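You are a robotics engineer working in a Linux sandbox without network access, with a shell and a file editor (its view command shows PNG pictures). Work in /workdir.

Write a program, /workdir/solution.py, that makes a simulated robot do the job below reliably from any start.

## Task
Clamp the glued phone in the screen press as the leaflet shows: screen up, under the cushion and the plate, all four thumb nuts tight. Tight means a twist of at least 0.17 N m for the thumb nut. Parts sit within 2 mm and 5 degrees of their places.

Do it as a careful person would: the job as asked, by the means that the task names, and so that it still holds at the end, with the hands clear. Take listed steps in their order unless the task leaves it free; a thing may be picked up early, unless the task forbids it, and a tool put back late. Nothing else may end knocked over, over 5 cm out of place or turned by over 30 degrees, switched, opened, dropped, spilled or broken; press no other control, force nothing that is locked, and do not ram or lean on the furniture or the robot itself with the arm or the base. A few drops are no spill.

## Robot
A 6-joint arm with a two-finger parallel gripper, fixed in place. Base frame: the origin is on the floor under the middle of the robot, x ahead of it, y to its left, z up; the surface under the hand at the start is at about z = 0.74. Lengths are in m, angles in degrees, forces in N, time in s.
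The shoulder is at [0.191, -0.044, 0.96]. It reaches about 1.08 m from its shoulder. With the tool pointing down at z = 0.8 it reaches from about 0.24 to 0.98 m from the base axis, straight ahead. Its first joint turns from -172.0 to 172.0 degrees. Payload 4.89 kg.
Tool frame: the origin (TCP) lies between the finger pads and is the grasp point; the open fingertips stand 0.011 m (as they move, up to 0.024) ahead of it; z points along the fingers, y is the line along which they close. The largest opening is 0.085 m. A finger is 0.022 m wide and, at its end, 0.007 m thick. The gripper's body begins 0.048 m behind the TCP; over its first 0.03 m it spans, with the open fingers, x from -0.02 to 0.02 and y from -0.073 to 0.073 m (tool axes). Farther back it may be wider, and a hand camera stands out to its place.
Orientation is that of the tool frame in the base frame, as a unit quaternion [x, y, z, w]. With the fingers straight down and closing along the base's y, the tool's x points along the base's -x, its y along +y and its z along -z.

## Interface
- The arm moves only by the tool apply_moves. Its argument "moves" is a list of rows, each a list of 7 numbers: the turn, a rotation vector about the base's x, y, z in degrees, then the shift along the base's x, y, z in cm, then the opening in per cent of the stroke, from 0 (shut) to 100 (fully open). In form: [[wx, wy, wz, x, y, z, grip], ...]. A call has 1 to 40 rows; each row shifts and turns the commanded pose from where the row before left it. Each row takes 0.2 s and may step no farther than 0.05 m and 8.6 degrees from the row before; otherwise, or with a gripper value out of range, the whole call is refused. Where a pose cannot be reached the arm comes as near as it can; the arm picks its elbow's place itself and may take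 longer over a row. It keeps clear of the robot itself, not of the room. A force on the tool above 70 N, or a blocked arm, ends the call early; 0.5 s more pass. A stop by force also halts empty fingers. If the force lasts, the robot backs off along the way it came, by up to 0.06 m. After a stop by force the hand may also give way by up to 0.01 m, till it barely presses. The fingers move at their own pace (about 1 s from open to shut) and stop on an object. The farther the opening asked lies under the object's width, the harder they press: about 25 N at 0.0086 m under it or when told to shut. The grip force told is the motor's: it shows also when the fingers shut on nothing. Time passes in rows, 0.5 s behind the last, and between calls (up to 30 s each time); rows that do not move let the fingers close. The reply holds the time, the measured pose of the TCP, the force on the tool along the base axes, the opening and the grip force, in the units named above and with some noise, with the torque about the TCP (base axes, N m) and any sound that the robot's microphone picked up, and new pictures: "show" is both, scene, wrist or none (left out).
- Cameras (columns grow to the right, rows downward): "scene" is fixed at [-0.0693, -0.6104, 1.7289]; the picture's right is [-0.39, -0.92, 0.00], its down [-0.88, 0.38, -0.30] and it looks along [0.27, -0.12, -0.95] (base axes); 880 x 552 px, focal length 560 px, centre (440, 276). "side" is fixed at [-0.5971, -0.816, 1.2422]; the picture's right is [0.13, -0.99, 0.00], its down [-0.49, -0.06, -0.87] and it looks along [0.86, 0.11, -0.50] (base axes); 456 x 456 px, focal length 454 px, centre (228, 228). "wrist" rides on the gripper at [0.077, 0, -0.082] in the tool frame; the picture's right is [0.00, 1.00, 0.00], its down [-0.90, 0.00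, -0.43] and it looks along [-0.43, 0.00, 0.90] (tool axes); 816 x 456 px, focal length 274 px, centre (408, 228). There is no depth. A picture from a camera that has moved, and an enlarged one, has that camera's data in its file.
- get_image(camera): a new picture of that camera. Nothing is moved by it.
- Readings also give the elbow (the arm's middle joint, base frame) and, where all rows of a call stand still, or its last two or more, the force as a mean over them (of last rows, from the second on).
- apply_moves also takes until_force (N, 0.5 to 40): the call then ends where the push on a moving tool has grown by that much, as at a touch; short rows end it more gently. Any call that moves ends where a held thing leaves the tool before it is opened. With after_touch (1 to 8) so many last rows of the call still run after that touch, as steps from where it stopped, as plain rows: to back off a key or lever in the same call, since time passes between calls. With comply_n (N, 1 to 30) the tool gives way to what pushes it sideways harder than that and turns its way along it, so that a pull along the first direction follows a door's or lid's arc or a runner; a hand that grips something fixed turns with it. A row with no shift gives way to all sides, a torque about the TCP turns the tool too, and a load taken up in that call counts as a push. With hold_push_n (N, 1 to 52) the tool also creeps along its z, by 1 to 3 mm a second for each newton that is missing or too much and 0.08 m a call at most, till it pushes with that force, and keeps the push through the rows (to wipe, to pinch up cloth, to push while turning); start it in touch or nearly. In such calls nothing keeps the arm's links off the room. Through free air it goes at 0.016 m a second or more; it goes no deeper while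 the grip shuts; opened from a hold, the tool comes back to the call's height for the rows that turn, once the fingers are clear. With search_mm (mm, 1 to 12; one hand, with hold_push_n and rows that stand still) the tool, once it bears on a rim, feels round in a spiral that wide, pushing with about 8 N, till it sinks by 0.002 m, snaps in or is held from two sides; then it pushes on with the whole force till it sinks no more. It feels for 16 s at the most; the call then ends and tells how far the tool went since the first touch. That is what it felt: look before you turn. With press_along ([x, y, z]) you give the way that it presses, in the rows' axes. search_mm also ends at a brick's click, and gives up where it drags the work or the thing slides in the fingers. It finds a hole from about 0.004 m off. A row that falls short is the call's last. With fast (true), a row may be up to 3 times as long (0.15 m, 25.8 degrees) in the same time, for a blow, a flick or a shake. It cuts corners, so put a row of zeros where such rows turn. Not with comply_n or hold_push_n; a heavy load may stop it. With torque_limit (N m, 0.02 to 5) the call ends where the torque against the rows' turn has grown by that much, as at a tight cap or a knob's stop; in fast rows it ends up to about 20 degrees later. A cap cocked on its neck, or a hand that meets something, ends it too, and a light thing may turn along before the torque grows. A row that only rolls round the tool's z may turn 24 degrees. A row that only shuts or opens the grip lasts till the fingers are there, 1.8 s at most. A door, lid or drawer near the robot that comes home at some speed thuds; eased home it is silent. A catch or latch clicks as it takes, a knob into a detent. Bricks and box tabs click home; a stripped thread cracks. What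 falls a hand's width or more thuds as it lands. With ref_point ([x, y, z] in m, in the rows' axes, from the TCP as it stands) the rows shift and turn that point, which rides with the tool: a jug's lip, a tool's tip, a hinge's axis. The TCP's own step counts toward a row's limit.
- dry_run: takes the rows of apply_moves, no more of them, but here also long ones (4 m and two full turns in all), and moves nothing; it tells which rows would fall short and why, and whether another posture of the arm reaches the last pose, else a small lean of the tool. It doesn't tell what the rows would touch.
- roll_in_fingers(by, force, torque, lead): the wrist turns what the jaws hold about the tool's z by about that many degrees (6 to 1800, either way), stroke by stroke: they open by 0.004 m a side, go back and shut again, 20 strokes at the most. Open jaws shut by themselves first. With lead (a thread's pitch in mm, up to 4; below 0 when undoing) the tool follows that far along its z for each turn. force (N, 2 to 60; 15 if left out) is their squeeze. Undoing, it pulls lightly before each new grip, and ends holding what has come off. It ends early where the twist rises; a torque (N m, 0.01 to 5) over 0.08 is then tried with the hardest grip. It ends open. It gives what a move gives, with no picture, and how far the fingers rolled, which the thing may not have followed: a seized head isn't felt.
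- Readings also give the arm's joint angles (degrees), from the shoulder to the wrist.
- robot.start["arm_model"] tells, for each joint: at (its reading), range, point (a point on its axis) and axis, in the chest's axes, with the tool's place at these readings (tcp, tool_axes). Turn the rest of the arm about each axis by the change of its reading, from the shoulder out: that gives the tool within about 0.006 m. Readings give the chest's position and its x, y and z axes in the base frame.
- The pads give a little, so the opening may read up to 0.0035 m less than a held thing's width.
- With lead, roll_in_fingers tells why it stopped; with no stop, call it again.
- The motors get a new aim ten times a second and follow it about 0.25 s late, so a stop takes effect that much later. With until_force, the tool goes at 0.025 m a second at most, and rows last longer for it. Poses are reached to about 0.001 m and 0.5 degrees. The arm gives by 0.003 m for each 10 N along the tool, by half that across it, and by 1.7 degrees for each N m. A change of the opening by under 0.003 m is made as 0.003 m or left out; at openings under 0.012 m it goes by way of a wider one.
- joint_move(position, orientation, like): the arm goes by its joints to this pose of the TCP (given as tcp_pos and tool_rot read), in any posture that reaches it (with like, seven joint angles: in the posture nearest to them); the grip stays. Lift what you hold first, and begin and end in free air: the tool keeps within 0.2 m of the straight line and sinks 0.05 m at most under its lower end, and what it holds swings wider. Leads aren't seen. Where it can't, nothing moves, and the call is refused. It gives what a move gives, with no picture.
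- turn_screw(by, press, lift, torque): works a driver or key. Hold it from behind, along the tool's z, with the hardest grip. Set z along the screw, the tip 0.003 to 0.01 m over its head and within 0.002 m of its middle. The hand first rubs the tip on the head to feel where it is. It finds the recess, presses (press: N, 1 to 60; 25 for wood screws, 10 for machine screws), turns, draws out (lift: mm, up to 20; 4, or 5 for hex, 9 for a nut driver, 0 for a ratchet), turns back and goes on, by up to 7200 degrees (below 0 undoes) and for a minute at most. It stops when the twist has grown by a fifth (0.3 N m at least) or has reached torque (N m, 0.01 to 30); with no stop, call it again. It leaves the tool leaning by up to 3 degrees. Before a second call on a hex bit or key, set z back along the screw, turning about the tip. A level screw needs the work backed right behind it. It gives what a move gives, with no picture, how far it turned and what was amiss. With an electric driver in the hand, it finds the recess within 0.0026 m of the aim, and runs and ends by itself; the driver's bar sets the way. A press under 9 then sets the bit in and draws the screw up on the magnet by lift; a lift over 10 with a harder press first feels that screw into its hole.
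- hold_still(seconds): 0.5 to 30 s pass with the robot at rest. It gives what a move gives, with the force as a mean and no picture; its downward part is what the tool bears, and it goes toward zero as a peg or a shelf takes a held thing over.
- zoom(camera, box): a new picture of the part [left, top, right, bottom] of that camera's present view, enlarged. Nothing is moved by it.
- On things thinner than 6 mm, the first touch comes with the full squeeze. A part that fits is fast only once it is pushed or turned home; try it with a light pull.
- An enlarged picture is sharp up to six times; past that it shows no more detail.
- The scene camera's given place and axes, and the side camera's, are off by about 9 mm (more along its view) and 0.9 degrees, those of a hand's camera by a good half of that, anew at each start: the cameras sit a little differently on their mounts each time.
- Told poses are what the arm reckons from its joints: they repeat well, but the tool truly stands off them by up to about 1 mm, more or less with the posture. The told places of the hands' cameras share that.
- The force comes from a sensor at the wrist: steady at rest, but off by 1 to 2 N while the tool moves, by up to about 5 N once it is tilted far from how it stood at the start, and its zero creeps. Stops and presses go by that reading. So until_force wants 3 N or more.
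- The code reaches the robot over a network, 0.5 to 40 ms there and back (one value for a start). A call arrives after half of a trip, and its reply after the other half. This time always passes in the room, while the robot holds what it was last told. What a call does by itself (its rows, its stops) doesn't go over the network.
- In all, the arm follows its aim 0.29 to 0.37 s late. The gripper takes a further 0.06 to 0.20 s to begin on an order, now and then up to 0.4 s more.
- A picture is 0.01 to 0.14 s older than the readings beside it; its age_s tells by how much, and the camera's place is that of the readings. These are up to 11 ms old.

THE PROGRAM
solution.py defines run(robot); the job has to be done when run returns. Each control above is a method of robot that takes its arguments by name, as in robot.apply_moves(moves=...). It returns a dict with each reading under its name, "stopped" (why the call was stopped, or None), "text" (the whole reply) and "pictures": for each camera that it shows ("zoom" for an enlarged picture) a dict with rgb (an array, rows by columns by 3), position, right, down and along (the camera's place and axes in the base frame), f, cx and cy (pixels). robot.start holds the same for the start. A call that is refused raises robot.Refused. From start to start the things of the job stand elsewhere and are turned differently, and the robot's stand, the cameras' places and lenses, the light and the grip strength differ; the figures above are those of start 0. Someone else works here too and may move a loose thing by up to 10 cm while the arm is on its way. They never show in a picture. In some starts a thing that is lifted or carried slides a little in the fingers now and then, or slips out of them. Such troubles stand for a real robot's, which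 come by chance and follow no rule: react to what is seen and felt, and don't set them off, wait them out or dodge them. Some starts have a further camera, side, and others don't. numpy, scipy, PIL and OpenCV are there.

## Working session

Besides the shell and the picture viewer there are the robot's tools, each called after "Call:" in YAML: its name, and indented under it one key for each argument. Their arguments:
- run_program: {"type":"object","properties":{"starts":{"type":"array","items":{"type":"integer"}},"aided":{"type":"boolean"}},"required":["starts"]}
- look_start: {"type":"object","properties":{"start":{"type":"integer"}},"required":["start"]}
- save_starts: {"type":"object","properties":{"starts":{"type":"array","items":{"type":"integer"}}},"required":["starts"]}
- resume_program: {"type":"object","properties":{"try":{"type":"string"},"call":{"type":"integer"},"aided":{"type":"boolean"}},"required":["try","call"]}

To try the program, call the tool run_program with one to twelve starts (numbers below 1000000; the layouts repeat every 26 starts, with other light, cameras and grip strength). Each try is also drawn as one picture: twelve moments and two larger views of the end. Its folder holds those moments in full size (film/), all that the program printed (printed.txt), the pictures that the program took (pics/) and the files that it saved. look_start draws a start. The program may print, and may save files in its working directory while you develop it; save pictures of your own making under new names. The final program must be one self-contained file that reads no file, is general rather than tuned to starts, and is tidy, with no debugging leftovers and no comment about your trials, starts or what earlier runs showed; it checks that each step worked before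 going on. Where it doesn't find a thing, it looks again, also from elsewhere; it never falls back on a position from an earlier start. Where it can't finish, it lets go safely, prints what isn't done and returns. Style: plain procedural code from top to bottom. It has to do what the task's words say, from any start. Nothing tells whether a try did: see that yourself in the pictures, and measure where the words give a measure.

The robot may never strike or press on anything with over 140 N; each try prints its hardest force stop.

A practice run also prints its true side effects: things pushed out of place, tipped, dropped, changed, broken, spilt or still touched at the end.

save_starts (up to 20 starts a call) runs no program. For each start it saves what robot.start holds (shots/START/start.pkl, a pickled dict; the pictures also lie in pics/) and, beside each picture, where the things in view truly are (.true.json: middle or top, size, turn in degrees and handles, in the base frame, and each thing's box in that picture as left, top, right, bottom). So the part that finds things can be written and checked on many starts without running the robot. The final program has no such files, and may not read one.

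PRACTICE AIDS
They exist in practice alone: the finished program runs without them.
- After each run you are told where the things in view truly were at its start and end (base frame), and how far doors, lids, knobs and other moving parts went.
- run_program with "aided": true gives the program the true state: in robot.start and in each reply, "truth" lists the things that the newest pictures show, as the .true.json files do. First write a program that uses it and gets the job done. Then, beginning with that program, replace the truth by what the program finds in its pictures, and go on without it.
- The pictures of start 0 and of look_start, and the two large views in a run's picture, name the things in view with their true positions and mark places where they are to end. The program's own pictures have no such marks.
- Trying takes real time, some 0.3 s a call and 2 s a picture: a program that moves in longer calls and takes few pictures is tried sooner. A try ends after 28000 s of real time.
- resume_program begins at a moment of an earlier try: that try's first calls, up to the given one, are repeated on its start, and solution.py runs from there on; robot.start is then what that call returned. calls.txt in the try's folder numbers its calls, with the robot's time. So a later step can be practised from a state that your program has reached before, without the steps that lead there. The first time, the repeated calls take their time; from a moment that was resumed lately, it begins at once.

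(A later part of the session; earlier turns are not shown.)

```bash
cd /workdir && cat src/p3.py
```

```text
# --------------------------------------------------------------------- motion

STILL = [np.zeros(6)] * 2


def send(rows, **options):
    """Runs rows of a turn and a shift. Gives why the arm stopped early, if it did."""
    grip = float(np.clip(100 * state["opening"] / STROKE, 0, 100))
    for first in range(0, len(rows), 40):
        moves = [[*map(float, row[:3]), *map(float, 100 * row[3:]), grip] for row in rows[first:first + 40]]
        state["reading"] = state["robot"].apply_moves(moves=moves, **options)
        if state["held"] and not holds(state["held"][0]):
            kind, state["held"] = state["held"][0], None
            note_stray(kind, lying(tool_pose()[0], yaw_of(tool_pose())))
            raise Mishap(f"the {kind} slipped out of the fingers")
        if state["reading"]["stopped"]:
            break
    return state["reading"]["stopped"]


def note_stray(kind, pose):
    """Notes that a part lies near a pose, perhaps aslant or on top of something."""
    state["strayed"].add(kind)
    state["seen"][kind].insert(0, pose)


def holds(kind):
    return state["reading"]["gripper_width"] > GRIP_WIDTH[kind] - 0.006


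def set_opening(opening):
    state["opening"] = opening
    send(STILL[:1])


def rows_through(poses):
    poses = [tool_pose(), *poses]
    return [np.r_[rotation_between(a[1], b[1]), b[0] - a[0]] for a, b in zip(poses, poses[1:])]


def route(end, pace, bulge=np.zeros(3)):
    """Poses from here to the end, a row apart. The heading turns the way that the last joint allows."""
    start = tool_pose()
    leans = [tipping(-UP, pose[1][:, 2]) for pose in (start, end)]
    headings = [bearing(turned(-lean) @ pose[1][:, 0]) for lean, pose in zip(leans, (start, end))]
    swing, roll = arm_for(end)[:2]
    turn = headings[1] - headings[0]
    turn += 360 * round((wrap(swing - joints()[0]) - (roll - joints()[6]) - turn) / 360)
    length = np.linalg.norm(end[0] - start[0]) + np.pi * np.linalg.norm(bulge)
    count = int(max(length / pace, (abs(turn) + np.linalg.norm(leans[1] - leans[0])) / 8)) + 1
    return [(start[0] + share * (end[0] - start[0]) + np.sin(np.pi * share) * bulge,
             turned(leans[0] + share * (leans[1] - leans[0])) @ tool_axes(headings[0] + share * turn))
            for share in np.arange(1, count + 1) / count]


def go(end):
    """Moves through free air to a pose, round the boards and the mast if need be, and comes to rest there."""
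    pace, middle = 0.03 if state["held"] else 0.045, (end[0] + tool_pose()[0]) / 2
    room = min(0.015, clearance(tool_pose()), clearance(end)) - 0.003
    routes = [route(end, pace, size * way) for size in (0.0, 0.04, 0.08, 0.13, 0.2)
              for way in (inward(middle), direction(bearing(middle - state["hub"])))]
    poses = max(routes, key=lambda way: min(room, *map(leeway, way)))
    for _ in range(3):
        stopped = send(rows_through(poses) + STILL)
        if stopped:
            raise Mishap(f"the arm was stopped: {stopped}")
        here = tool_pose()
        if np.linalg.norm(here[0] - end[0]) < 0.002 and np.linalg.norm(rotation_between(here[1], end[1])) < 2:
            return
        poses = route(end, pace)
    raise Mishap("the arm doesn't reach a pose")


def rise():
    if height_of(tool_pose()) < TRAVEL - 0.004:
        send(rows_through(route(above(tool_pose()), 0.015 if state["held"] else 0.03)))


def travel(end):
    rise()
    go(end)


def feel_towards(end, step, force=4.0):
    """Moves slowly to a pose. Tells whether the hand met something on the way."""
    return bool(send(rows_through(route(end, step)), until_force=force))


def swing_to(swing):
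    """Draws the hand in, high over the bench, and turns the first joint to this angle."""
    if height_of(tool_pose()) < 0.19:
        travel(drawn_in(at_height(tool_pose()[0], 0.2), np.clip(joints()[6], -ROLL_LIMIT, ROLL_LIMIT)))
    stations = [[joints()[0], *TUCKED, joints()[6]]]
    if joints()[1] < -45:
        # An arm that is bent over backwards has room to unfold only when it points ahead.
        stations = [[0.0, *joints()[1:]], [0.0, *TUCKED, 0.0]]
    for end in [*stations, [max(swing, -85.0), *TUCKED, 0.0]]:
        start = joints()
        count = int(np.max(np.abs(end - start)[:6]) / 35) + 1
        for angles in np.linspace(start, end, count + 1)[1:]:
            position, axes = pose_at(angles)
            state["reading"] = state["robot"].joint_move(
                position=position.tolist(), orientation=Rotation.from_matrix(axes).as_quat().tolist(),
                like=angles.tolist())


# -------------------------------------------------------------------- looking

def edges_of(kind):
    return PRESS[len(state["done"])] if kind == "base" else EDGES[kind]


def measure(picture, kind, guess, reach):
    """The pose of a part that lies near the guess, and the share of its edges that agree.
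    It keeps the guess's height and tilt unless the picture plainly tells otherwise."""
    edges, loose, flip = edges_of(kind), ANYWHERE, (np.zeros(3), np.eye(3))
    if kind == "nut":
        if on_rim(guess):
            return match_on_rim(picture, guess)
        edges, loose = LOOSE_NUT[0], LEVEL
        if tilt_of(guess) > 90:
            edges, flip = LOOSE_NUT[1], (SIZE["nut"][2] * UP, turned([0, 180, 0]))
    guess = compose(guess, flip)
    flat, share = fit_around(picture, edges, guess, ON_BENCH, reach)
    pose = flat
    for start in (guess, flat) if kind == "base" or kind in state["strayed"] else ():
        if share < 0.75:
            free, free_share = fit(picture, edges, start, loose, reach)
            # The press is first seen before the camera is calibrated, so it may seem sunk.
            if free_share > share + 0.15 and lift_of(kind, free) > (-0.03 if kind == "base" else -0.01):
                aslant = np.linalg.norm(tipping(flat[1][:, 2], free[1][:, 2])) > 3
                raised = max(height_of(free), height_of(flat)) > 0.003
                pose, share = free if aslant or raised or kind == "base" else flat, free_share
    return compose(pose, flip), share


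def measure_nut(guess):
    """Like measure, in an enlarged picture and for a nut that may also lie on its top or its rim."""
    picture, pose, share = wrist_picture(corners("nut", guess)), guess, 0.0
    for tilt, doubt in ((0, 1.0), (180, 0.85), (90, 0.65)):
        if share < doubt:
            posture = tipped(lying(guess[0], 0.0, lift_of("nut", guess)), tilt)
            pose, share = max((pose, share), measure(picture, "nut", posture, 0.004), key=lambda result: result[1])
    on_stud = any(apart(pose[0], stud_place(index)) < 0.012 for index in range(4) if state["heights"][index])
    return pose, 0.0 if on_stud else share


def leaning(picture, kind, pose, roll):
    """A part rolled up on a long edge from this pose, in the same place of the picture."""
    eye, middle, axes = picture["pose"][0], SIZE[kind][2] * 0.6, pose[1] @ turned([roll, 0, 0])
    ray = pose[0] + middle * UP - eye
    height = pose[0][2] + SIZE[kind][1] * abs(axes[2, 1]) + middle * axes[2, 2]
    return eye + ray * (height - eye[2]) / ray[2] - middle * axes[:, 2], axes


def spot(picture, kind, near):
    """The pose of a part of this kind that a picture from the hand shows near a pose, or None.
    A part that has strayed may also lie on the press or lean on it."""
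    best, best_share, rests = None, 0.55, [(0.0, 0)]
    if kind in state["strayed"]:
        rests += [(0.017, 0), (0.03, 0), (0.044, 0)] + [(0.0, roll) for roll in (35, -35, 62, -62) if kind != "nut"]
    for lift, roll in rests:
        found = sorted(sightings(picture, kind, near[0], 0.14, lift),
                       key=lambda item: 2 * apart(item[1][0], near[0]) - item[0])
        for guess in [pose for _, pose in found[:4]] + [near] * (lift == 0):
            guess = leaning(picture, kind, guess, roll) if roll else guess
            pose, share = measure_nut(guess) if kind == "nut" else measure(picture, kind, guess, 0.009)
            if share > best_share and (kind in ("base", "nut") or has_own_colour(picture, kind, pose)):
                best, best_share = pose, share
                if share > (0.66 if abs(lift_of(kind, pose)) < 0.003 and lift == roll == 0 else 0.9):
                    return best
    return best


def views_of(kind, pose):
    """Workable tool poses over the part, or as near as can be, that let the hand camera see it; the best first."""
    points = np.array(corners(kind, pose))
    for back in np.arange(0, 0.4, 0.02):
        point = at_height(pose[0] + back * inward(pose[0]), TRAVEL + back / 3)
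        turns = (0, 180) if back == 0 and kind != "nut" else range(0, 360, 30)
        views = [view for view in ((point, tool_axes(yaw_of(pose) + turn)) for turn in turns) if workable(view)]
        if views:
            return sorted(views, key=lambda view: effort(view) - 2 * in_view(camera_at(view), points).mean())
    return []


def look_from(view, points=None):
    """A picture from the open hand at this pose."""
    rise()
    state["opening"] = STROKE
    go(view)
    return wrist_picture(points)


def scan_scene(picture, kinds):
    note_clutter(picture)
    for kind in kinds:
        found = sightings(picture, kind, state["middle"], 0.5)
        state["seen"][kind] = [pose for score, pose in found if score > 0.7 * found[0][0]][:6]


def places_to_look(kind):
    """Where the part was seen last, then where the scene camera shows it as the arm
    moves aside, then where the hand camera shows it from high over the bench."""
    aside = [bearing(state["middle"] - state["hub"]) - 18 + turn for turn in (45, -45)]
    for swing in [None, joints()[0], *aside]:
        if swing in aside:
            if not clear_of_wall(pose_at([swing, *TUCKED, 0.0])):
                continue
            swing_to(swing)
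        if swing is not None:
            scan_scene(scene_picture(), [kind])
        while state["seen"][kind]:
            yield state["seen"][kind].pop(0)
    for angle in range(0, 360, 72):
        travel(drawn_in(at_height(state["middle"] + 0.2 * direction(angle), 0.2), 0.0))
        for _, pose in sightings(wrist_picture(), kind, tool_pose()[0], 0.29)[:2]:
            yield pose


def clear_of_wall(pose):
    """The wall runs behind the boards."""
    return all((centre - foot) @ facing > radius - 0.15
               for foot, _, _, facing in state["boards"][:1] for centre, radius in arm_for(pose)[3])


def find(kind):
    """Brings the empty hand over such a part and gives the part's pose."""
    tried = []
    for guess in places_to_look(kind):
        views = [view for view in views_of(kind, guess) if not any(
            apart(guess[0], place) < 0.04 and abs(wrap(yaw_of(view) - heading)) < 100 for place, heading in tried)]
        if not views:
            continue
        tried.append((guess[0], yaw_of(views[0])))
        picture = look_from(views[0])
        note_clutter(picture)
        pose = spot(picture, kind, guess)
        if pose:
            state["seen"][kind] = [other for other in state["seen"][kind] if apart(other[0], pose[0]) > 0.022]
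            state["seen"][kind].insert(0, pose)
            return pose
    raise Mishap(f"the {kind} can't be found")


def note_base(pose):
    """Keeps the press's pose, with its studs numbered as before."""
    yaw = yaw_of(pose)
    if state["base"] and abs(wrap(yaw - yaw_of(state["base"]))) > 90:
        yaw += 180
    state["base"] = lying(pose[0], yaw)
    state["seen"]["base"] = [state["base"]]


def view_press(other_side=False):
    """A picture of the place where the press was seen last."""
    views = views_of("base", state["base"])
    if not views:
        raise Mishap("the press is out of reach")
    return look_from(views[-1 if other_side else 0], corners("base", state["base"]))


def look_at_press():
    """Measures the press from above with the empty hand, wherever it now stands."""
    for _ in range(3):
        pose, share = fit_around(view_press(), edges_of("base"), state["base"], ON_BENCH, 0.006)
        if share > (0.35 if apart(pose[0], state["base"][0]) < 0.002 else 0.6):
            return note_base(pose)
        note_base(find("base"))
    raise Mishap("the press can't be measured")


def calibrate():
    """Finds how the hand camera truly sits, the bench's height and the press's pose, from
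    four views of the press and a light touch on its pad."""
    first_guess = state["seen"]["base"][:1]
    note_base(find("base"))
    views = []
    for roll, offset, height in ((0, (0, 0), 0.14), (120, (-0.02, 0.05), 0.1),
                                 (-30, (-0.02, -0.05), 0.1), (-120, (0, 0), 0.1)):
        middle = with_roll(at_height(state["base"][0], height), roll)
        travel(drawn_in(middle[0] + middle[1][:, :2] @ offset, roll))
        picture = wrist_picture(corners("base", state["base"]))
        pose, share = fit_around(picture, EDGES["base"], state["base"], ANYWHERE, 0.009)
        if share < 0.5:
            raise Mishap("the press isn't where it was seen")
        views.append((picture, mark_edges(picture, EDGES["base"], pose, 0.001)))
    solve_mount(views)
    for guess in first_guess:
        if apart(guess[0], state["base"][0]) < 0.03:
            state["scene_error"] = state["scene_error"] + state["base"][0] - guess[0]
    touch = drawn_in(at_height(state["base"][0], TRAVEL), joints()[6])
    if apart(touch[0], state["base"][0]) < 0.015:
        state["opening"] = 0.0
        go(touch)
        pad = SEAT["phone"] + finger_length(0.0)
        go((at_height(touch[0], pad + 0.04), touch[1]))
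        if feel_towards((at_height(touch[0], pad + 0.008), touch[1]), 0.003) or \
                not feel_towards((at_height(touch[0], pad - 0.008), touch[1]), 0.001):
            raise Mishap("the press's pad isn't at the height where it was seen")
        send(STILL)
        state["bench"] = tool_pose()[0][2] - pad + 0.0003 * state["reading"]["contact_force"][2]
        solve_mount(views)


def solve_mount(views):
    """Fits the camera's seat and the press's pose to all the views at once."""
    base = lying(state["base"][0], yaw_of(state["base"]))

    def base_for(values):
        return nudged(base, np.r_[values[6:8], 0, 0, 0, values[8]])

    def misfits(values):
        return [edge_misfit(dict(picture, pose=nudged(compose(picture["tool"], state["mount"]), values[:6])),
                            base_for(values), marks) for picture, marks in views]

    values = np.zeros(9)
    for scale in (0.01, 0.002, 0.0006):
        values = solve(lambda trial: np.concatenate(misfits(trial)), values,
                       np.array([0.004] * 3 + [0.009] * 3 + [0.02, 0.02, 0.1]), scale, trust=120)
    if max(np.median(np.abs(errors)) for errors in misfits(values)) > 0.0007:
        raise Mishap("the views of the press don't agree")
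    state["mount_error"] = values[:6]
    note_base(base_for(values))
```

```bash
cd /workdir && cat src/p4.py
```

```text
# ------------------------------------------------------------------- handling

def footprint(kind, pose, margin):
    """Points 5 mm apart that cover the part and a margin round it."""
    x, y = np.meshgrid(*[np.arange(-half - margin, half + margin + 0.001, 0.005) for half in SIZE[kind][:2]])
    return pose[0] + np.stack([x.ravel(), y.ravel()], 1) @ pose[1][:, :2].T


def others_at(points, kind, pose):
    """How much of these points things other than the part itself cover, in square centimetres."""
    half = np.array(SIZE[kind]) * [1, 1, 0.5]
    offsets = (points - pose[0] - half[2] * pose[1][:, 2]) * [1, 1, 0]
    return 0.25 * np.sum(clutter_at(points) * np.any(np.abs(offsets @ pose[1]) > half + 0.007, 1))


def grip_pose(kind, pose, turn, lean=0.0, along=0.0):
    """The tool pose that holds a part, with its x axis turned so far from the part's; for a nut, from the robot's."""
    length = finger_length(GRIP_WIDTH[kind])
    if kind != "nut":
        # At a part that lies aslant, the low finger's outer corner has to clear the bench.
        height = GRIP_HEIGHT[kind] + 0.007 * abs(pose[1][2, 1] / pose[1][2, 2])
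        return compose(pose, (np.array([along, 0, height + length]), tool_axes(turn)))
    # Leaning fingers reach past the rim's middle only as far as their low corner clears the bench.
    axes, spare, (cos, sin, _) = tool_axes(turn, lean), rim_height(tilt_of(pose)) - 0.0015, direction(lean)
    past = np.clip((spare - 0.011 * sin) / cos, 0.002, RIM - GRIP_HEIGHT["nut"])
    aside = max(0.0, 0.011 - (spare - past * cos) / max(sin, 0.01))
    return pose[0] + RIM * pose[1][:, 2] + axes @ [aside, 0, past - length], axes


def opening_for(kind):
    return GRIP_WIDTH[kind] + (0.022 if kind == "plate" else 0.014)


def has_room(kind, pose, tool):
    """Whether the hand can come down to this pose: clear of the press, and not where it has met something.
    At a part that rests on the press, it has to feel its way over the last stretch."""
    if any(apart(tool[0], bump[0]) < 0.008 and abs(tool[1][:, 1] @ bump[1][:, 1]) > 0.9 for bump in state["bumps"]):
        return False
    resting = lift_of(kind, pose) > 0.005 or 5 < tilt_of(pose) < 45
    return approachable(tool) and not in_press(hand_points(tool, opening_for(kind)) + resting * 0.025 * UP).any()


def grips_for(kind, pose, lean=0):
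    """The possible ways to grip a part, each as turn, lean and shift along it."""
    if kind != "nut":
        ways = [(turn, 0.0, along) for turn in (0, 180) for along in (0.0, 0.012, -0.012)[:1 if kind == "plate" else 3]]
    elif on_rim(pose):
        ways = [(bearing(-pose[1][:, 2]), lean, 0.0)]
    else:
        ways = [(turn, lean, 0.0) for turn in range(0, 360, 15)]
    return [way for way in ways if has_room(kind, pose, grip_pose(kind, pose, *way))]


def crowding(kind, pose, tool):
    """How much the press and other things are in the way of the hand at a part."""
    hand = hand_points(tool, opening_for(kind))
    return others_at(hand[hand[:, 2] < tool[0][2] + 0.022], kind, pose) + 2 * in_press(hand).sum()


def grip_cost(kind, pose, way):
    tool = grip_pose(kind, pose, *way)
    return effort(tool) + crowding(kind, pose, tool) + 60 * abs(way[2])


def pick(kind, pose, ways):
    """Takes hold of a part in the best of these ways and lifts it."""
    way = min(ways, key=lambda option: grip_cost(kind, pose, option))
    rise()
    state["opening"] = opening_for(kind)
    go(above(grip_pose(kind, pose, *way)))
    clear = UP * (SIZE[kind][2] - GRIP_HEIGHT[kind] + 0.012)
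    for _ in range(3):
        go(shifted(grip_pose(kind, pose, *way), clear))
        seen, share = measure(wrist_picture(corners(kind, pose)), kind, pose, 0.004)
        if share < 0.5:
            raise Mishap(f"the {kind} is no longer where it was seen")
        moved, pose = apart(seen[0], pose[0]), seen
        if moved < 0.002:
            break
    tool = grip_pose(kind, pose, *way)
    if np.linalg.norm(tool[0] + clear - tool_pose()[0]) > 0.0015:
        go(shifted(tool, clear))
    if feel_towards(tool, 0.002) and tool_pose()[0][2] > tool[0][2] + 0.002:
        state["bumps"].append(tool)
        raise Mishap(f"the fingers met something beside the {kind}")
    set_opening(0.0)
    if abs(state["reading"]["gripper_width"] - GRIP_WIDTH[kind]) > 0.004:
        raise Mishap(f"the fingers didn't close on the {kind}")
    state["seen"][kind] = [other for other in state["seen"][kind] if apart(other[0], pose[0]) > 0.022]
    position, tilt = compose(invert(tool_pose()), pose)[0], 90 * round(tilt_of(pose) / 90)
    state["held"] = kind, (position * [1, 0, 1], tool_axes(0, way[1]).T @ turned([0, -tilt, 0]))
    rise()


def held_pose():
    return compose(tool_pose(), state["held"][1])


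def carrying(pose):
    """The tool pose that puts the held part at a pose."""
    return compose(pose, invert(state["held"][1]))


def check_held(picture):
    """Measures how the part now sits in the fingers."""
    kind, grip = state["held"]
    guess, edges = compose(picture["tool"], grip), EDGES[kind].copy()
    if kind == "cushion":
        edges[:, 1] *= (picture["opening"] - 0.0006) / (2 * SIZE[kind][1])    # it is squashed
    pose, share = fit(picture, edges, guess, NUT_IN_HAND if kind == "nut" else IN_HAND, 0.004)
    if share < 0.6:
        tries = [fit(picture, edges, nudged(guess, np.array([x, 0, z, 0, tip, 0])), 2 * IN_HAND, 0.005)
                 for x in (0, -0.007, 0.007) for z in (0, -0.004) for tip in (0, -0.2, 0.2)]
        pose, share = max(tries + [(pose, share)], key=lambda result: result[1])
    if share < 0.4:
        raise Mishap(f"the {kind} doesn't sit well in the fingers")
    state["held"] = kind, compose(invert(picture["tool"]), pose)


def let_go():
    kind, state["held"] = state["held"][0], None
    set_opening(GRIP_WIDTH[kind] + (0.02 if kind == "plate" else 0.012))


def put_down():
    """Sets the held part on a free place of the bench, well within reach; a nut as upright as the grip allows."""
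    kind, (here, _), heading = state["held"][0], held_pose(), yaw_of(tool_pose())
    rise()
    places = [lying(here + distance * direction(angle), heading + turn) for turn in range(0, 360, 40)
              for distance in np.arange(0, 0.33, 0.04) for angle in range(0, 360, 20 if distance else 360)]
    places.sort(key=lambda place: 10 * apart(place[0], here) + 0.01 * abs(wrap(yaw_of(place) - heading)) +
                0.25 * clutter_at(footprint(kind, place, 0.045 if kind == "nut" else 0.025)).sum())
    for place in (tipped(place, tilt) for tilt in (0, 90, 180) for place in places):
        if approachable(carrying(place)) and crowding(kind, place, carrying(place)) < 1.5 and \
                grips_for(kind, shifted(place, -0.03 * inward(place[0])), TIPPING_LEAN * (tilt_of(place) > 45)):
            break
    else:
        raise Mishap(f"there is no place to put the {kind} down")
    tool = carrying(place)
    go(above(tool))
    if not feel_towards(shifted(tool, 0.008 * UP), 0.004):
        feel_towards(shifted(tool, -0.004 * UP), 0.001, 3.0)
    let_go()
    state["seen"][kind].insert(0, place)
    rise()


def best_slide(kind, pose, good):
    """The shortest and least cluttered shift that brings a part to a good pose, with some to spare."""
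    options, points = [], footprint(kind, pose, 0.01)
    for angle in range(0, 360, 15):
        way = direction(bearing(inward(pose[0])) + angle)
        length = next((length for length in np.arange(0.01, 0.26, 0.02) if good(shifted(pose, length * way))), None)
        if length is not None and good(shifted(pose, (length + 0.025) * way)):
            length += 0.025
            met = sum(others_at(points + gone * way, kind, pose) for gone in np.linspace(0, length, 6)[1:])
            options.append((met + 30 * length, length * way))
    if not options:
        raise Mishap(f"the {kind} can't be brought within reach")
    return min(options, key=lambda option: option[0])[1]


def drag_nearer(kind, pose):
    """Slides a flat part to where it can be gripped: the shut fingers bear lightly on its top."""
    shift = best_slide(kind, lying(pose[0], yaw_of(pose)), lambda place: grips_for(kind, place))
    top = pose[0] + SIZE[kind][2] * pose[1][:, 2]
    for lean in range(10, 51, 5):
        tools = [(top - axes @ [-0.007, 0, finger_length(0.0)], axes)
                 for axes in (tool_axes(heading, lean) for heading in range(0, 360, 10))]
        tools = [tool for tool in tools if approachable(tool) and approachable(shifted(tool, shift))]
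        if tools:
            break
    else:
        raise Mishap(f"the {kind} is out of reach")
    tool = min(tools, key=lambda option: effort(option) + 20 * arm_for(option)[2])
    seen, share = measure(look_from(above(tool), corners(kind, pose)), kind, pose, 0.008)
    if share < 0.5:
        raise Mishap(f"the {kind} is no longer where it was seen")
    tool = shifted(tool, (seen[0] - pose[0]) * [1, 1, 0])
    set_opening(0.0)
    go(shifted(tool, 0.012 * UP))
    if not feel_towards(shifted(tool, -0.012 * UP), 0.001):
        raise Mishap(f"the fingers didn't meet the {kind}")
    send(STILL + rows_through(route(shifted(tool_pose(), shift), 0.004)), hold_push_n=6, press_along=[0, 0, -1])
    state["seen"][kind] = [shifted(pose, shift)]
    rise()


def push_off(kind, pose):
    """Pushes a part that leans on the press off it, with one of the open fingers behind its high edge."""
    uphill = pose[1][:, 1] * np.sign(pose[1][2, 1])
    way = direction(bearing(-uphill))
    point = at_height(pose[0] + SIZE[kind][1] * uphill + (STROKE / 2 - 0.005) * way, 0.012 + finger_length(STROKE))
    tools = [(point, tool_axes(bearing(way) + turn)) for turn in (90, -90)]
    tools = [tool for tool in tools if approachable(tool) and approachable(shifted(tool, 0.04 * way))]
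    if tools:
        tool = min(tools, key=effort)
        go(above(tool))
        feel_towards(tool, 0.003)
        send([np.r_[0, 0, 0, 0.002 * UP]])
        feel_towards(shifted(tool_pose(), 0.04 * way), 0.003, 9.0)
        state["seen"][kind].insert(0, lying(pose[0] + 0.02 * way, yaw_of(pose)))


def move_nut(pose):
    """Sets a nut down in the open. One that has fallen over is taken with the fingers leaning far
    forward and set down with them leaning back, which turns it a quarter of the way round."""
    for lean in [TIPPING_LEAN] * int(tilt_of(pose) > 45) + [*range(0, 46, 5)]:
        ways = grips_for("nut", pose, lean)
        if ways:
            pick("nut", pose, ways)
            return put_down()
    raise Mishap("the nut is out of reach")


def fetch(kind):
    """Finds a part and picks it up. If need be, it is first brought nearer, into the open or upright."""
    for tries in range(8):
        pose = find(kind)
        ways = grips_for(kind, pose) if tilt_of(pose) < 45 else []
        leans = kind in ("phone", "cushion") and abs(pose[1][2, 1]) > 0.1
        if leans and tries % 2 == 0 and (not ways or tilt_of(pose) > 33):
            push_off(kind, pose)
        elif ways:
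            return pick(kind, pose, ways)
        elif kind == "nut":
            move_nut(pose)
        else:
            drag_nearer(kind, pose)
    raise Mishap(f"the {kind} can't be gripped")


# ------------------------------------------------------------------ the press

def press_workable(base):
    """Whether the hand can turn all the way round over each stud."""
    return all(workable(with_roll(compose(base, (np.array([x, y, height]), np.eye(3)))[0], roll))
               for x, y in STUDS for height, roll in ((TRAVEL, -160), (0.07, -80), (0.07, 0), (0.07, 80), (0.07, 160)))


def ready_press():
    """Slides the press, by a stud or by the plate's handle, till all of its studs can be worked on."""
    for _ in range(5):
        base = state["base"]
        if press_workable(base):
            return
        shift = best_slide("base", base, press_workable)
        if "plate" in state["done"]:
            tools = [grip_pose("plate", shifted(base, SEAT["plate"] * UP), turn) for turn in (0, 180)]
        else:
            stud = max((stud_place(index, 0.038 + finger_length(0.0)) for index in range(4)), key=lambda at: at @ shift)
            tools = [(stud, tool_axes(heading)) for heading in range(0, 360, 30)]
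        tools = [tool for tool in tools if approachable(tool) and approachable(shifted(tool, shift))]
        if not tools:
            break
        tool = min(tools, key=effort)
        rise()
        state["opening"] = 0.036
        go(above(tool))
        if feel_towards(tool, 0.003):
            raise Mishap("the fingers met something on the press")
        set_opening(0.0)
        send(rows_through(route(shifted(tool, shift), 0.005)), until_force=35)
        set_opening(0.036)
        note_base(shifted(base, shift))
        look_at_press()
    raise Mishap("the press can't be brought within reach")


def seat_of(kind, turn=0):
    return lying(state["base"][0], yaw_of(state["base"]) + turn, SEAT[kind])


def lower_onto(seat, entry):
    """Lowers the held part into its seat. Where it catches, the hand pushes lightly, then feels for the way."""
    tool = carrying(seat)
    go(above(tool))
    start = shifted(tool, (entry - height_of(seat) + 0.004) * UP)
    if feel_towards(start, 0.003):
        return False
    feel_towards(shifted(tool, -0.004 * UP), 0.001)
    for options in ({"hold_push_n": 9}, {"hold_push_n": 8, "search_mm": 4}):
        if tool_pose()[0][2] > tool[0][2] + 0.0015:
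            send(STILL * 3, **options)
    return tool_pose()[0][2] < tool[0][2] + 0.002


def place(kind):
    """Puts the held part in the press. First a picture from beside the press shows both of them."""
    side = 0.16 if kind == "plate" else 0.12
    for _ in range(3):
        options = [(turn, shifted(above(tool), sign * side * tool[1][:, 1]))
                   for turn, tool in ((turn, carrying(seat_of(kind, turn))) for turn in (0, 180))
                   for sign in (-1, 1) if approachable(tool)]
        options = [option for option in options if workable(option[1])]
        if not options:
            raise Mishap(f"the {kind} can't be brought over the press")
        turn, view = min(options, key=lambda option: effort(option[1]) + apart(option[1][0], tool_pose()[0]))
        travel(view)
        picture = wrist_picture()
        check_held(picture)
        picture["held"] = kind, compose(picture["tool"], state["held"][1])
        base, share = fit_around(picture, edges_of("base"), state["base"], ON_BENCH, 0.005)
        if share < 0.3:
            raise Mishap("the press has been moved")
        if apart(base[0], state["base"][0]) > 0.0025:
            note_base(base)
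        if lower_onto(seat_of(kind, turn), STUD_TOP if kind == "plate" else 0.033):
            return let_go()
    raise Mishap(f"the {kind} doesn't go into the press")


def is_seated(kind):
    """Looks, from both sides if need be, whether the part lies in its place in the press."""
    for other_side in (False, True):
        picture = view_press(other_side)
        base, share = fit_around(picture, PRESS[len(state["done"]) + 1], state["base"], ON_BENCH, 0.006)
        if share > 0.6 and apart(base[0], state["base"][0]) < 0.008:
            note_base(base)
        seat = seat_of(kind)
        pose, share = fit(picture, SEATED[kind], seat, NEAR_SEAT, 0.004)
        if share > 0.5 and apart(pose[0], seat[0]) < 0.002 and abs(pose[0][2] - seat[0][2]) < 0.003 and \
                np.linalg.norm(rotation_between(pose[1], seat[1])) < 3 and has_own_colour(picture, kind, pose):
            return True
    return False


def put_in(kind):
    if not (kind in state["strayed"] and is_seated(kind)):
        ready_press()
        fetch(kind)
        place(kind)
        if not is_seated(kind):
            note_stray(kind, seat_of(kind))
            raise Mishap(f"the {kind} doesn't lie right in the press")
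    state["done"].append(kind)


# ------------------------------------------------------------------- the nuts

def over_stud(index, height, roll):
    """The tool pose that grips a nut on this stud, with the nut's underside at this height."""
    grip_height = GRIP_HEIGHT["nut"] + finger_length(GRIP_WIDTH["nut"])
    return with_roll(at_height(state["studs"][index], height + grip_height), roll)


def thread_takes():
    """Turns the held nut on the stud's tip under a light push, then tries it with a light pull."""
    here, axis = tool_pose(), held_pose()[0]
    turns = [turned(-UP * angle) for angle in np.arange(8, 2 * ROLL_LIMIT + 1, 8)]
    send(rows_through([compose((axis - turn @ axis, turn), here) for turn in turns]), hold_push_n=4)
    send(STILL)
    here = tool_pose()
    feel_towards(shifted(here, 0.012 * UP), 0.001)
    return tool_pose()[0][2] < here[0][2] + 0.005


def start_nut(index):
    """Puts the held nut on a stud and turns it till the thread has taken."""
    for _ in range(3):
        hover = with_roll(stud_place(index, TRAVEL), -ROLL_LIMIT)
        travel(shifted(hover, -0.07 * hover[1][:, 0]))
        check_held(wrist_picture(corners("nut", held_pose())))
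        guess = lying(stud_place(index), 0.0)
        stud, share = fit_around(wrist_picture([stud_place(index, STUD_TOP)]), STUD, guess, ON_STUD, 0.0025)
        if share < 0.5:
            raise Mishap("the press has been moved")
        state["studs"][index] = stud[0]
        if lower_onto(lying(stud[0], yaw_of(hover), NUT_ON_TIP), STUD_TOP) and thread_takes():
            state["heights"][index] = NUT_ON_TIP - PITCH * 2 * ROLL_LIMIT / 360
            return let_go()
    raise Mishap("the nut doesn't go onto its stud")


def roll_rows(angle, step=23.5, lead=0.0):
    """Rows that only roll the tool about its own axis, and follow a thread down it."""
    count = int(abs(angle) / step) + 1
    axis = tool_pose()[1][:, 2]
    return [np.r_[axis, axis * lead / 360] * angle / count] * count


def run_down(index):
    """Spins the nut down its stud, stroke by stroke, till it is just short of the plate."""
    while state["heights"][index] > SEAT["nut"] + 0.0005:
        height = state["heights"][index]
        send(roll_rows(-ROLL_LIMIT - joints()[6]))
        go(over_stud(index, height, -ROLL_LIMIT))
        set_opening(GRIP_WIDTH["nut"] - 0.005)
        if not holds("nut"):
            raise Mishap("the nut isn't between the fingers")
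        start = joints()[6]
        angle = min(ROLL_LIMIT - start, 360 * (height - SEAT["nut"] - 0.0003) / PITCH)
        stopped = send(roll_rows(angle, lead=PITCH), torque_limit=0.1)
        state["heights"][index] = SEAT["nut"] if stopped else height - PITCH * (joints()[6] - start) / 360
        release_nut(index)


def reach_nut(index, roll):
    """Brings the open fingers round the nut on this stud. Tells whether there is one."""
    for again in (False, True):
        if again:
            look_at_press()
        rise()
        state["opening"] = GRIP_WIDTH["nut"] + 0.014
        go(with_roll(stud_place(index, TRAVEL), roll))
        guess = lying(stud_place(index), 0.0, state["heights"][index])
        nut, share = fit_around(wrist_picture(corners("nut", guess)), EDGES["nut"], guess, ON_STUD, 0.004)
        if share > 0.5:
            state["studs"][index] = nut[0]
            tool = over_stud(index, state["heights"][index], roll)
            go(shifted(tool, 0.02 * UP))
            if feel_towards(tool, 0.003):
                raise Mishap("the fingers met something beside a nut")
            return True
    return False


def put_nut_on(index):
    if state["heights"][index] is not None and not reach_nut(index, -ROLL_LIMIT):
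        state["heights"][index] = None
    if state["heights"][index] is None:
        look_at_press()
        ready_press()
        fetch("nut")
        start_nut(index)
    run_down(index)


def reach_flats(index, roll):
    """Like reach_nut, at about this roll, but with the pads facing flats of the nut's rim, where they hold best."""
    if not reach_nut(index, roll + (state["rolls"][index] - roll + FLAT / 2) % FLAT - FLAT / 2):
        raise Mishap("a nut isn't on its stud")


def release_nut(index):
    state["rolls"][index] = joints()[6]
    set_opening(GRIP_WIDTH["nut"] + 0.01)


def twist(index, torque, angle, step):
    """Turns a nut, by the angle at most, till the twist on it has risen to the torque.
    Gives how far the fingers rolled till then, or infinity if the twist stayed lower."""
    reach_flats(index, np.clip(joints()[6], FLAT / 2 - ROLL_LIMIT, ROLL_LIMIT - FLAT / 2 - angle))
    unloaded = state["reading"]["torque"][2]
    set_opening(0.0)
    if not holds("nut"):
        raise Mishap("the nut isn't between the fingers")
    start, growth = joints()[6], torque - (state["reading"]["torque"][2] - unloaded)
    stopped = send(roll_rows(angle, step, PITCH), torque_limit=max(growth, 0.05))
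    release_nut(index)
    return state["rolls"][index] - start if "torque" in (stopped or "") else np.inf


def snug(index):
    """Turns a nut till it bears on the plate."""
    if all(twist(index, SNUG, 2 * ROLL_LIMIT - FLAT, 12) == np.inf for _ in range(4)):
        raise Mishap("a nut turns without coming to bear")
    state["heights"][index] = SEAT["nut"]


def turn_further(index):
    """Turns a nut on by one flat while the fingertips press the plate down on both sides of it.
    That eases the nut, so it gets tighter than the pads' friction alone could make it."""
    corner = yaw_of(state["base"]) + bearing(np.sign(STUDS[index]))
    roll = arm_for((stud_place(index, TRAVEL), tool_axes(corner + FLAT / 2)))[1]
    reach_flats(index, (roll + 110) % 180 - 110)
    set_opening(GRIP_WIDTH["nut"] + 0.005)
    if not feel_towards(shifted(tool_pose(), -0.008 * UP), 0.001):
        raise Mishap("the fingertips didn't meet the plate")
    set_opening(0.0)
    send(STILL * 2 + roll_rows(FLAT, 5), hold_push_n=6)
    release_nut(index)


def tighten_nuts():
    """Goes round crosswise, as turning one nut eases the others. The last round measures the twist they hold."""
    for index in range(4):
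        attempt(snug, index)
    for index in [*range(4)] * 2:
        attempt(twist, index, TIGHT, 3 * FLAT, 6)
    giving = [*range(4)] * 2
    for _ in range(4):
        for index in giving:
            attempt(turn_further, index)
        turns = [attempt(twist, index, TIGHT, 2.3 * FLAT, 2) for index in range(4)]
        giving = [index for index in range(4) if turns[index] > 8]
        if not giving:
            break
    if max(turns) == np.inf:
        raise Mishap("the twist on a nut stays too low")


# -------------------------------------------------------------------- the job

def make_safe():
    """Puts down what the hand holds, or else opens it a little, and lifts it clear."""
    if state["held"]:
        try:
            put_down()
        except Mishap as trouble:
            print(f"Putting a part down failed: {trouble}.")
    if state["held"]:
        feel_towards(shifted(tool_pose(), -height_of(held_pose()) * UP), 0.002)
        let_go()
    set_opening(min(STROKE, state["reading"]["gripper_width"] + 0.01))
    rise()


def attempt(step, *arguments):
    """Does a step, and does it anew after a mishap; every other time from a fresh look at the press."""
    for tries in range(10):
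        try:
            if tries:
                make_safe()
            if tries % 3 == 2:
                state["seen"] = {kind: [] for kind in SIZE}
            if tries % 2 and step is not calibrate:
                look_at_press()
            return step(*arguments)
        except (Mishap, state["robot"].Refused) as trouble:
            print(f"Mishap: {trouble}.")
    raise Mishap("it failed ten times")


def begin(robot):
    start = robot.start
    chest = np.array(start["chest position"]), Rotation.from_matrix(np.array(start["chest axes"]).T).as_matrix()
    state.clear()
    state.update(robot=robot, reading=start, chest=chest, hub=chest[0] + chest[1] @ start["arm_model"]["point"][0],
                 bench=0.74, opening=STROKE, held=None, base=None, done=[], seen={}, boards=[],
                 strayed=set(), bumps=[],
                 studs=[None] * 4, heights=[None] * 4, rolls=[0.0] * 4,
                 clutter=np.ones((281, 281), np.float32), mount_error=np.zeros(6), scene_error=np.zeros(3))
    wrist = picture_from(start["pictures"]["wrist"])
    state["lens"] = {key: wrist[key] for key in ("size", "f", "centre")}
    state["mount"] = compose(invert(tool_pose()), wrist["pose"])


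def survey():
    scene = scene_picture()
    state["middle"] = scene_middle(scene)
    survey_bench(scene)
    scan_scene(scene, SIZE)
    swing_to(bearing(state["middle"] - state["hub"]) - 18)


def run(robot):
    begin(robot)
    left = ["phone", "cushion", "plate", "nuts put on", "nuts tightened"]
    try:
        survey()
        attempt(calibrate)
        for kind in ("phone", "cushion", "plate"):
            attempt(put_in, kind)
            left.pop(0)
        for index in range(4):
            attempt(put_nut_on, index)
        left.pop(0)
        tighten_nuts()
        left.pop(0)
    except (Mishap, robot.Refused) as trouble:
        print(f"Giving up: {trouble}.")
    try:
        make_safe()
        travel(drawn_in(at_height(tool_pose()[0], 0.2), 0.0))
    except (Mishap, robot.Refused) as trouble:
        print(f"The hand couldn't be lifted away: {trouble}.")
    print("Not done: " + ", ".join(left) + "." if left else "The phone is clamped and all four nuts are tight.")
```

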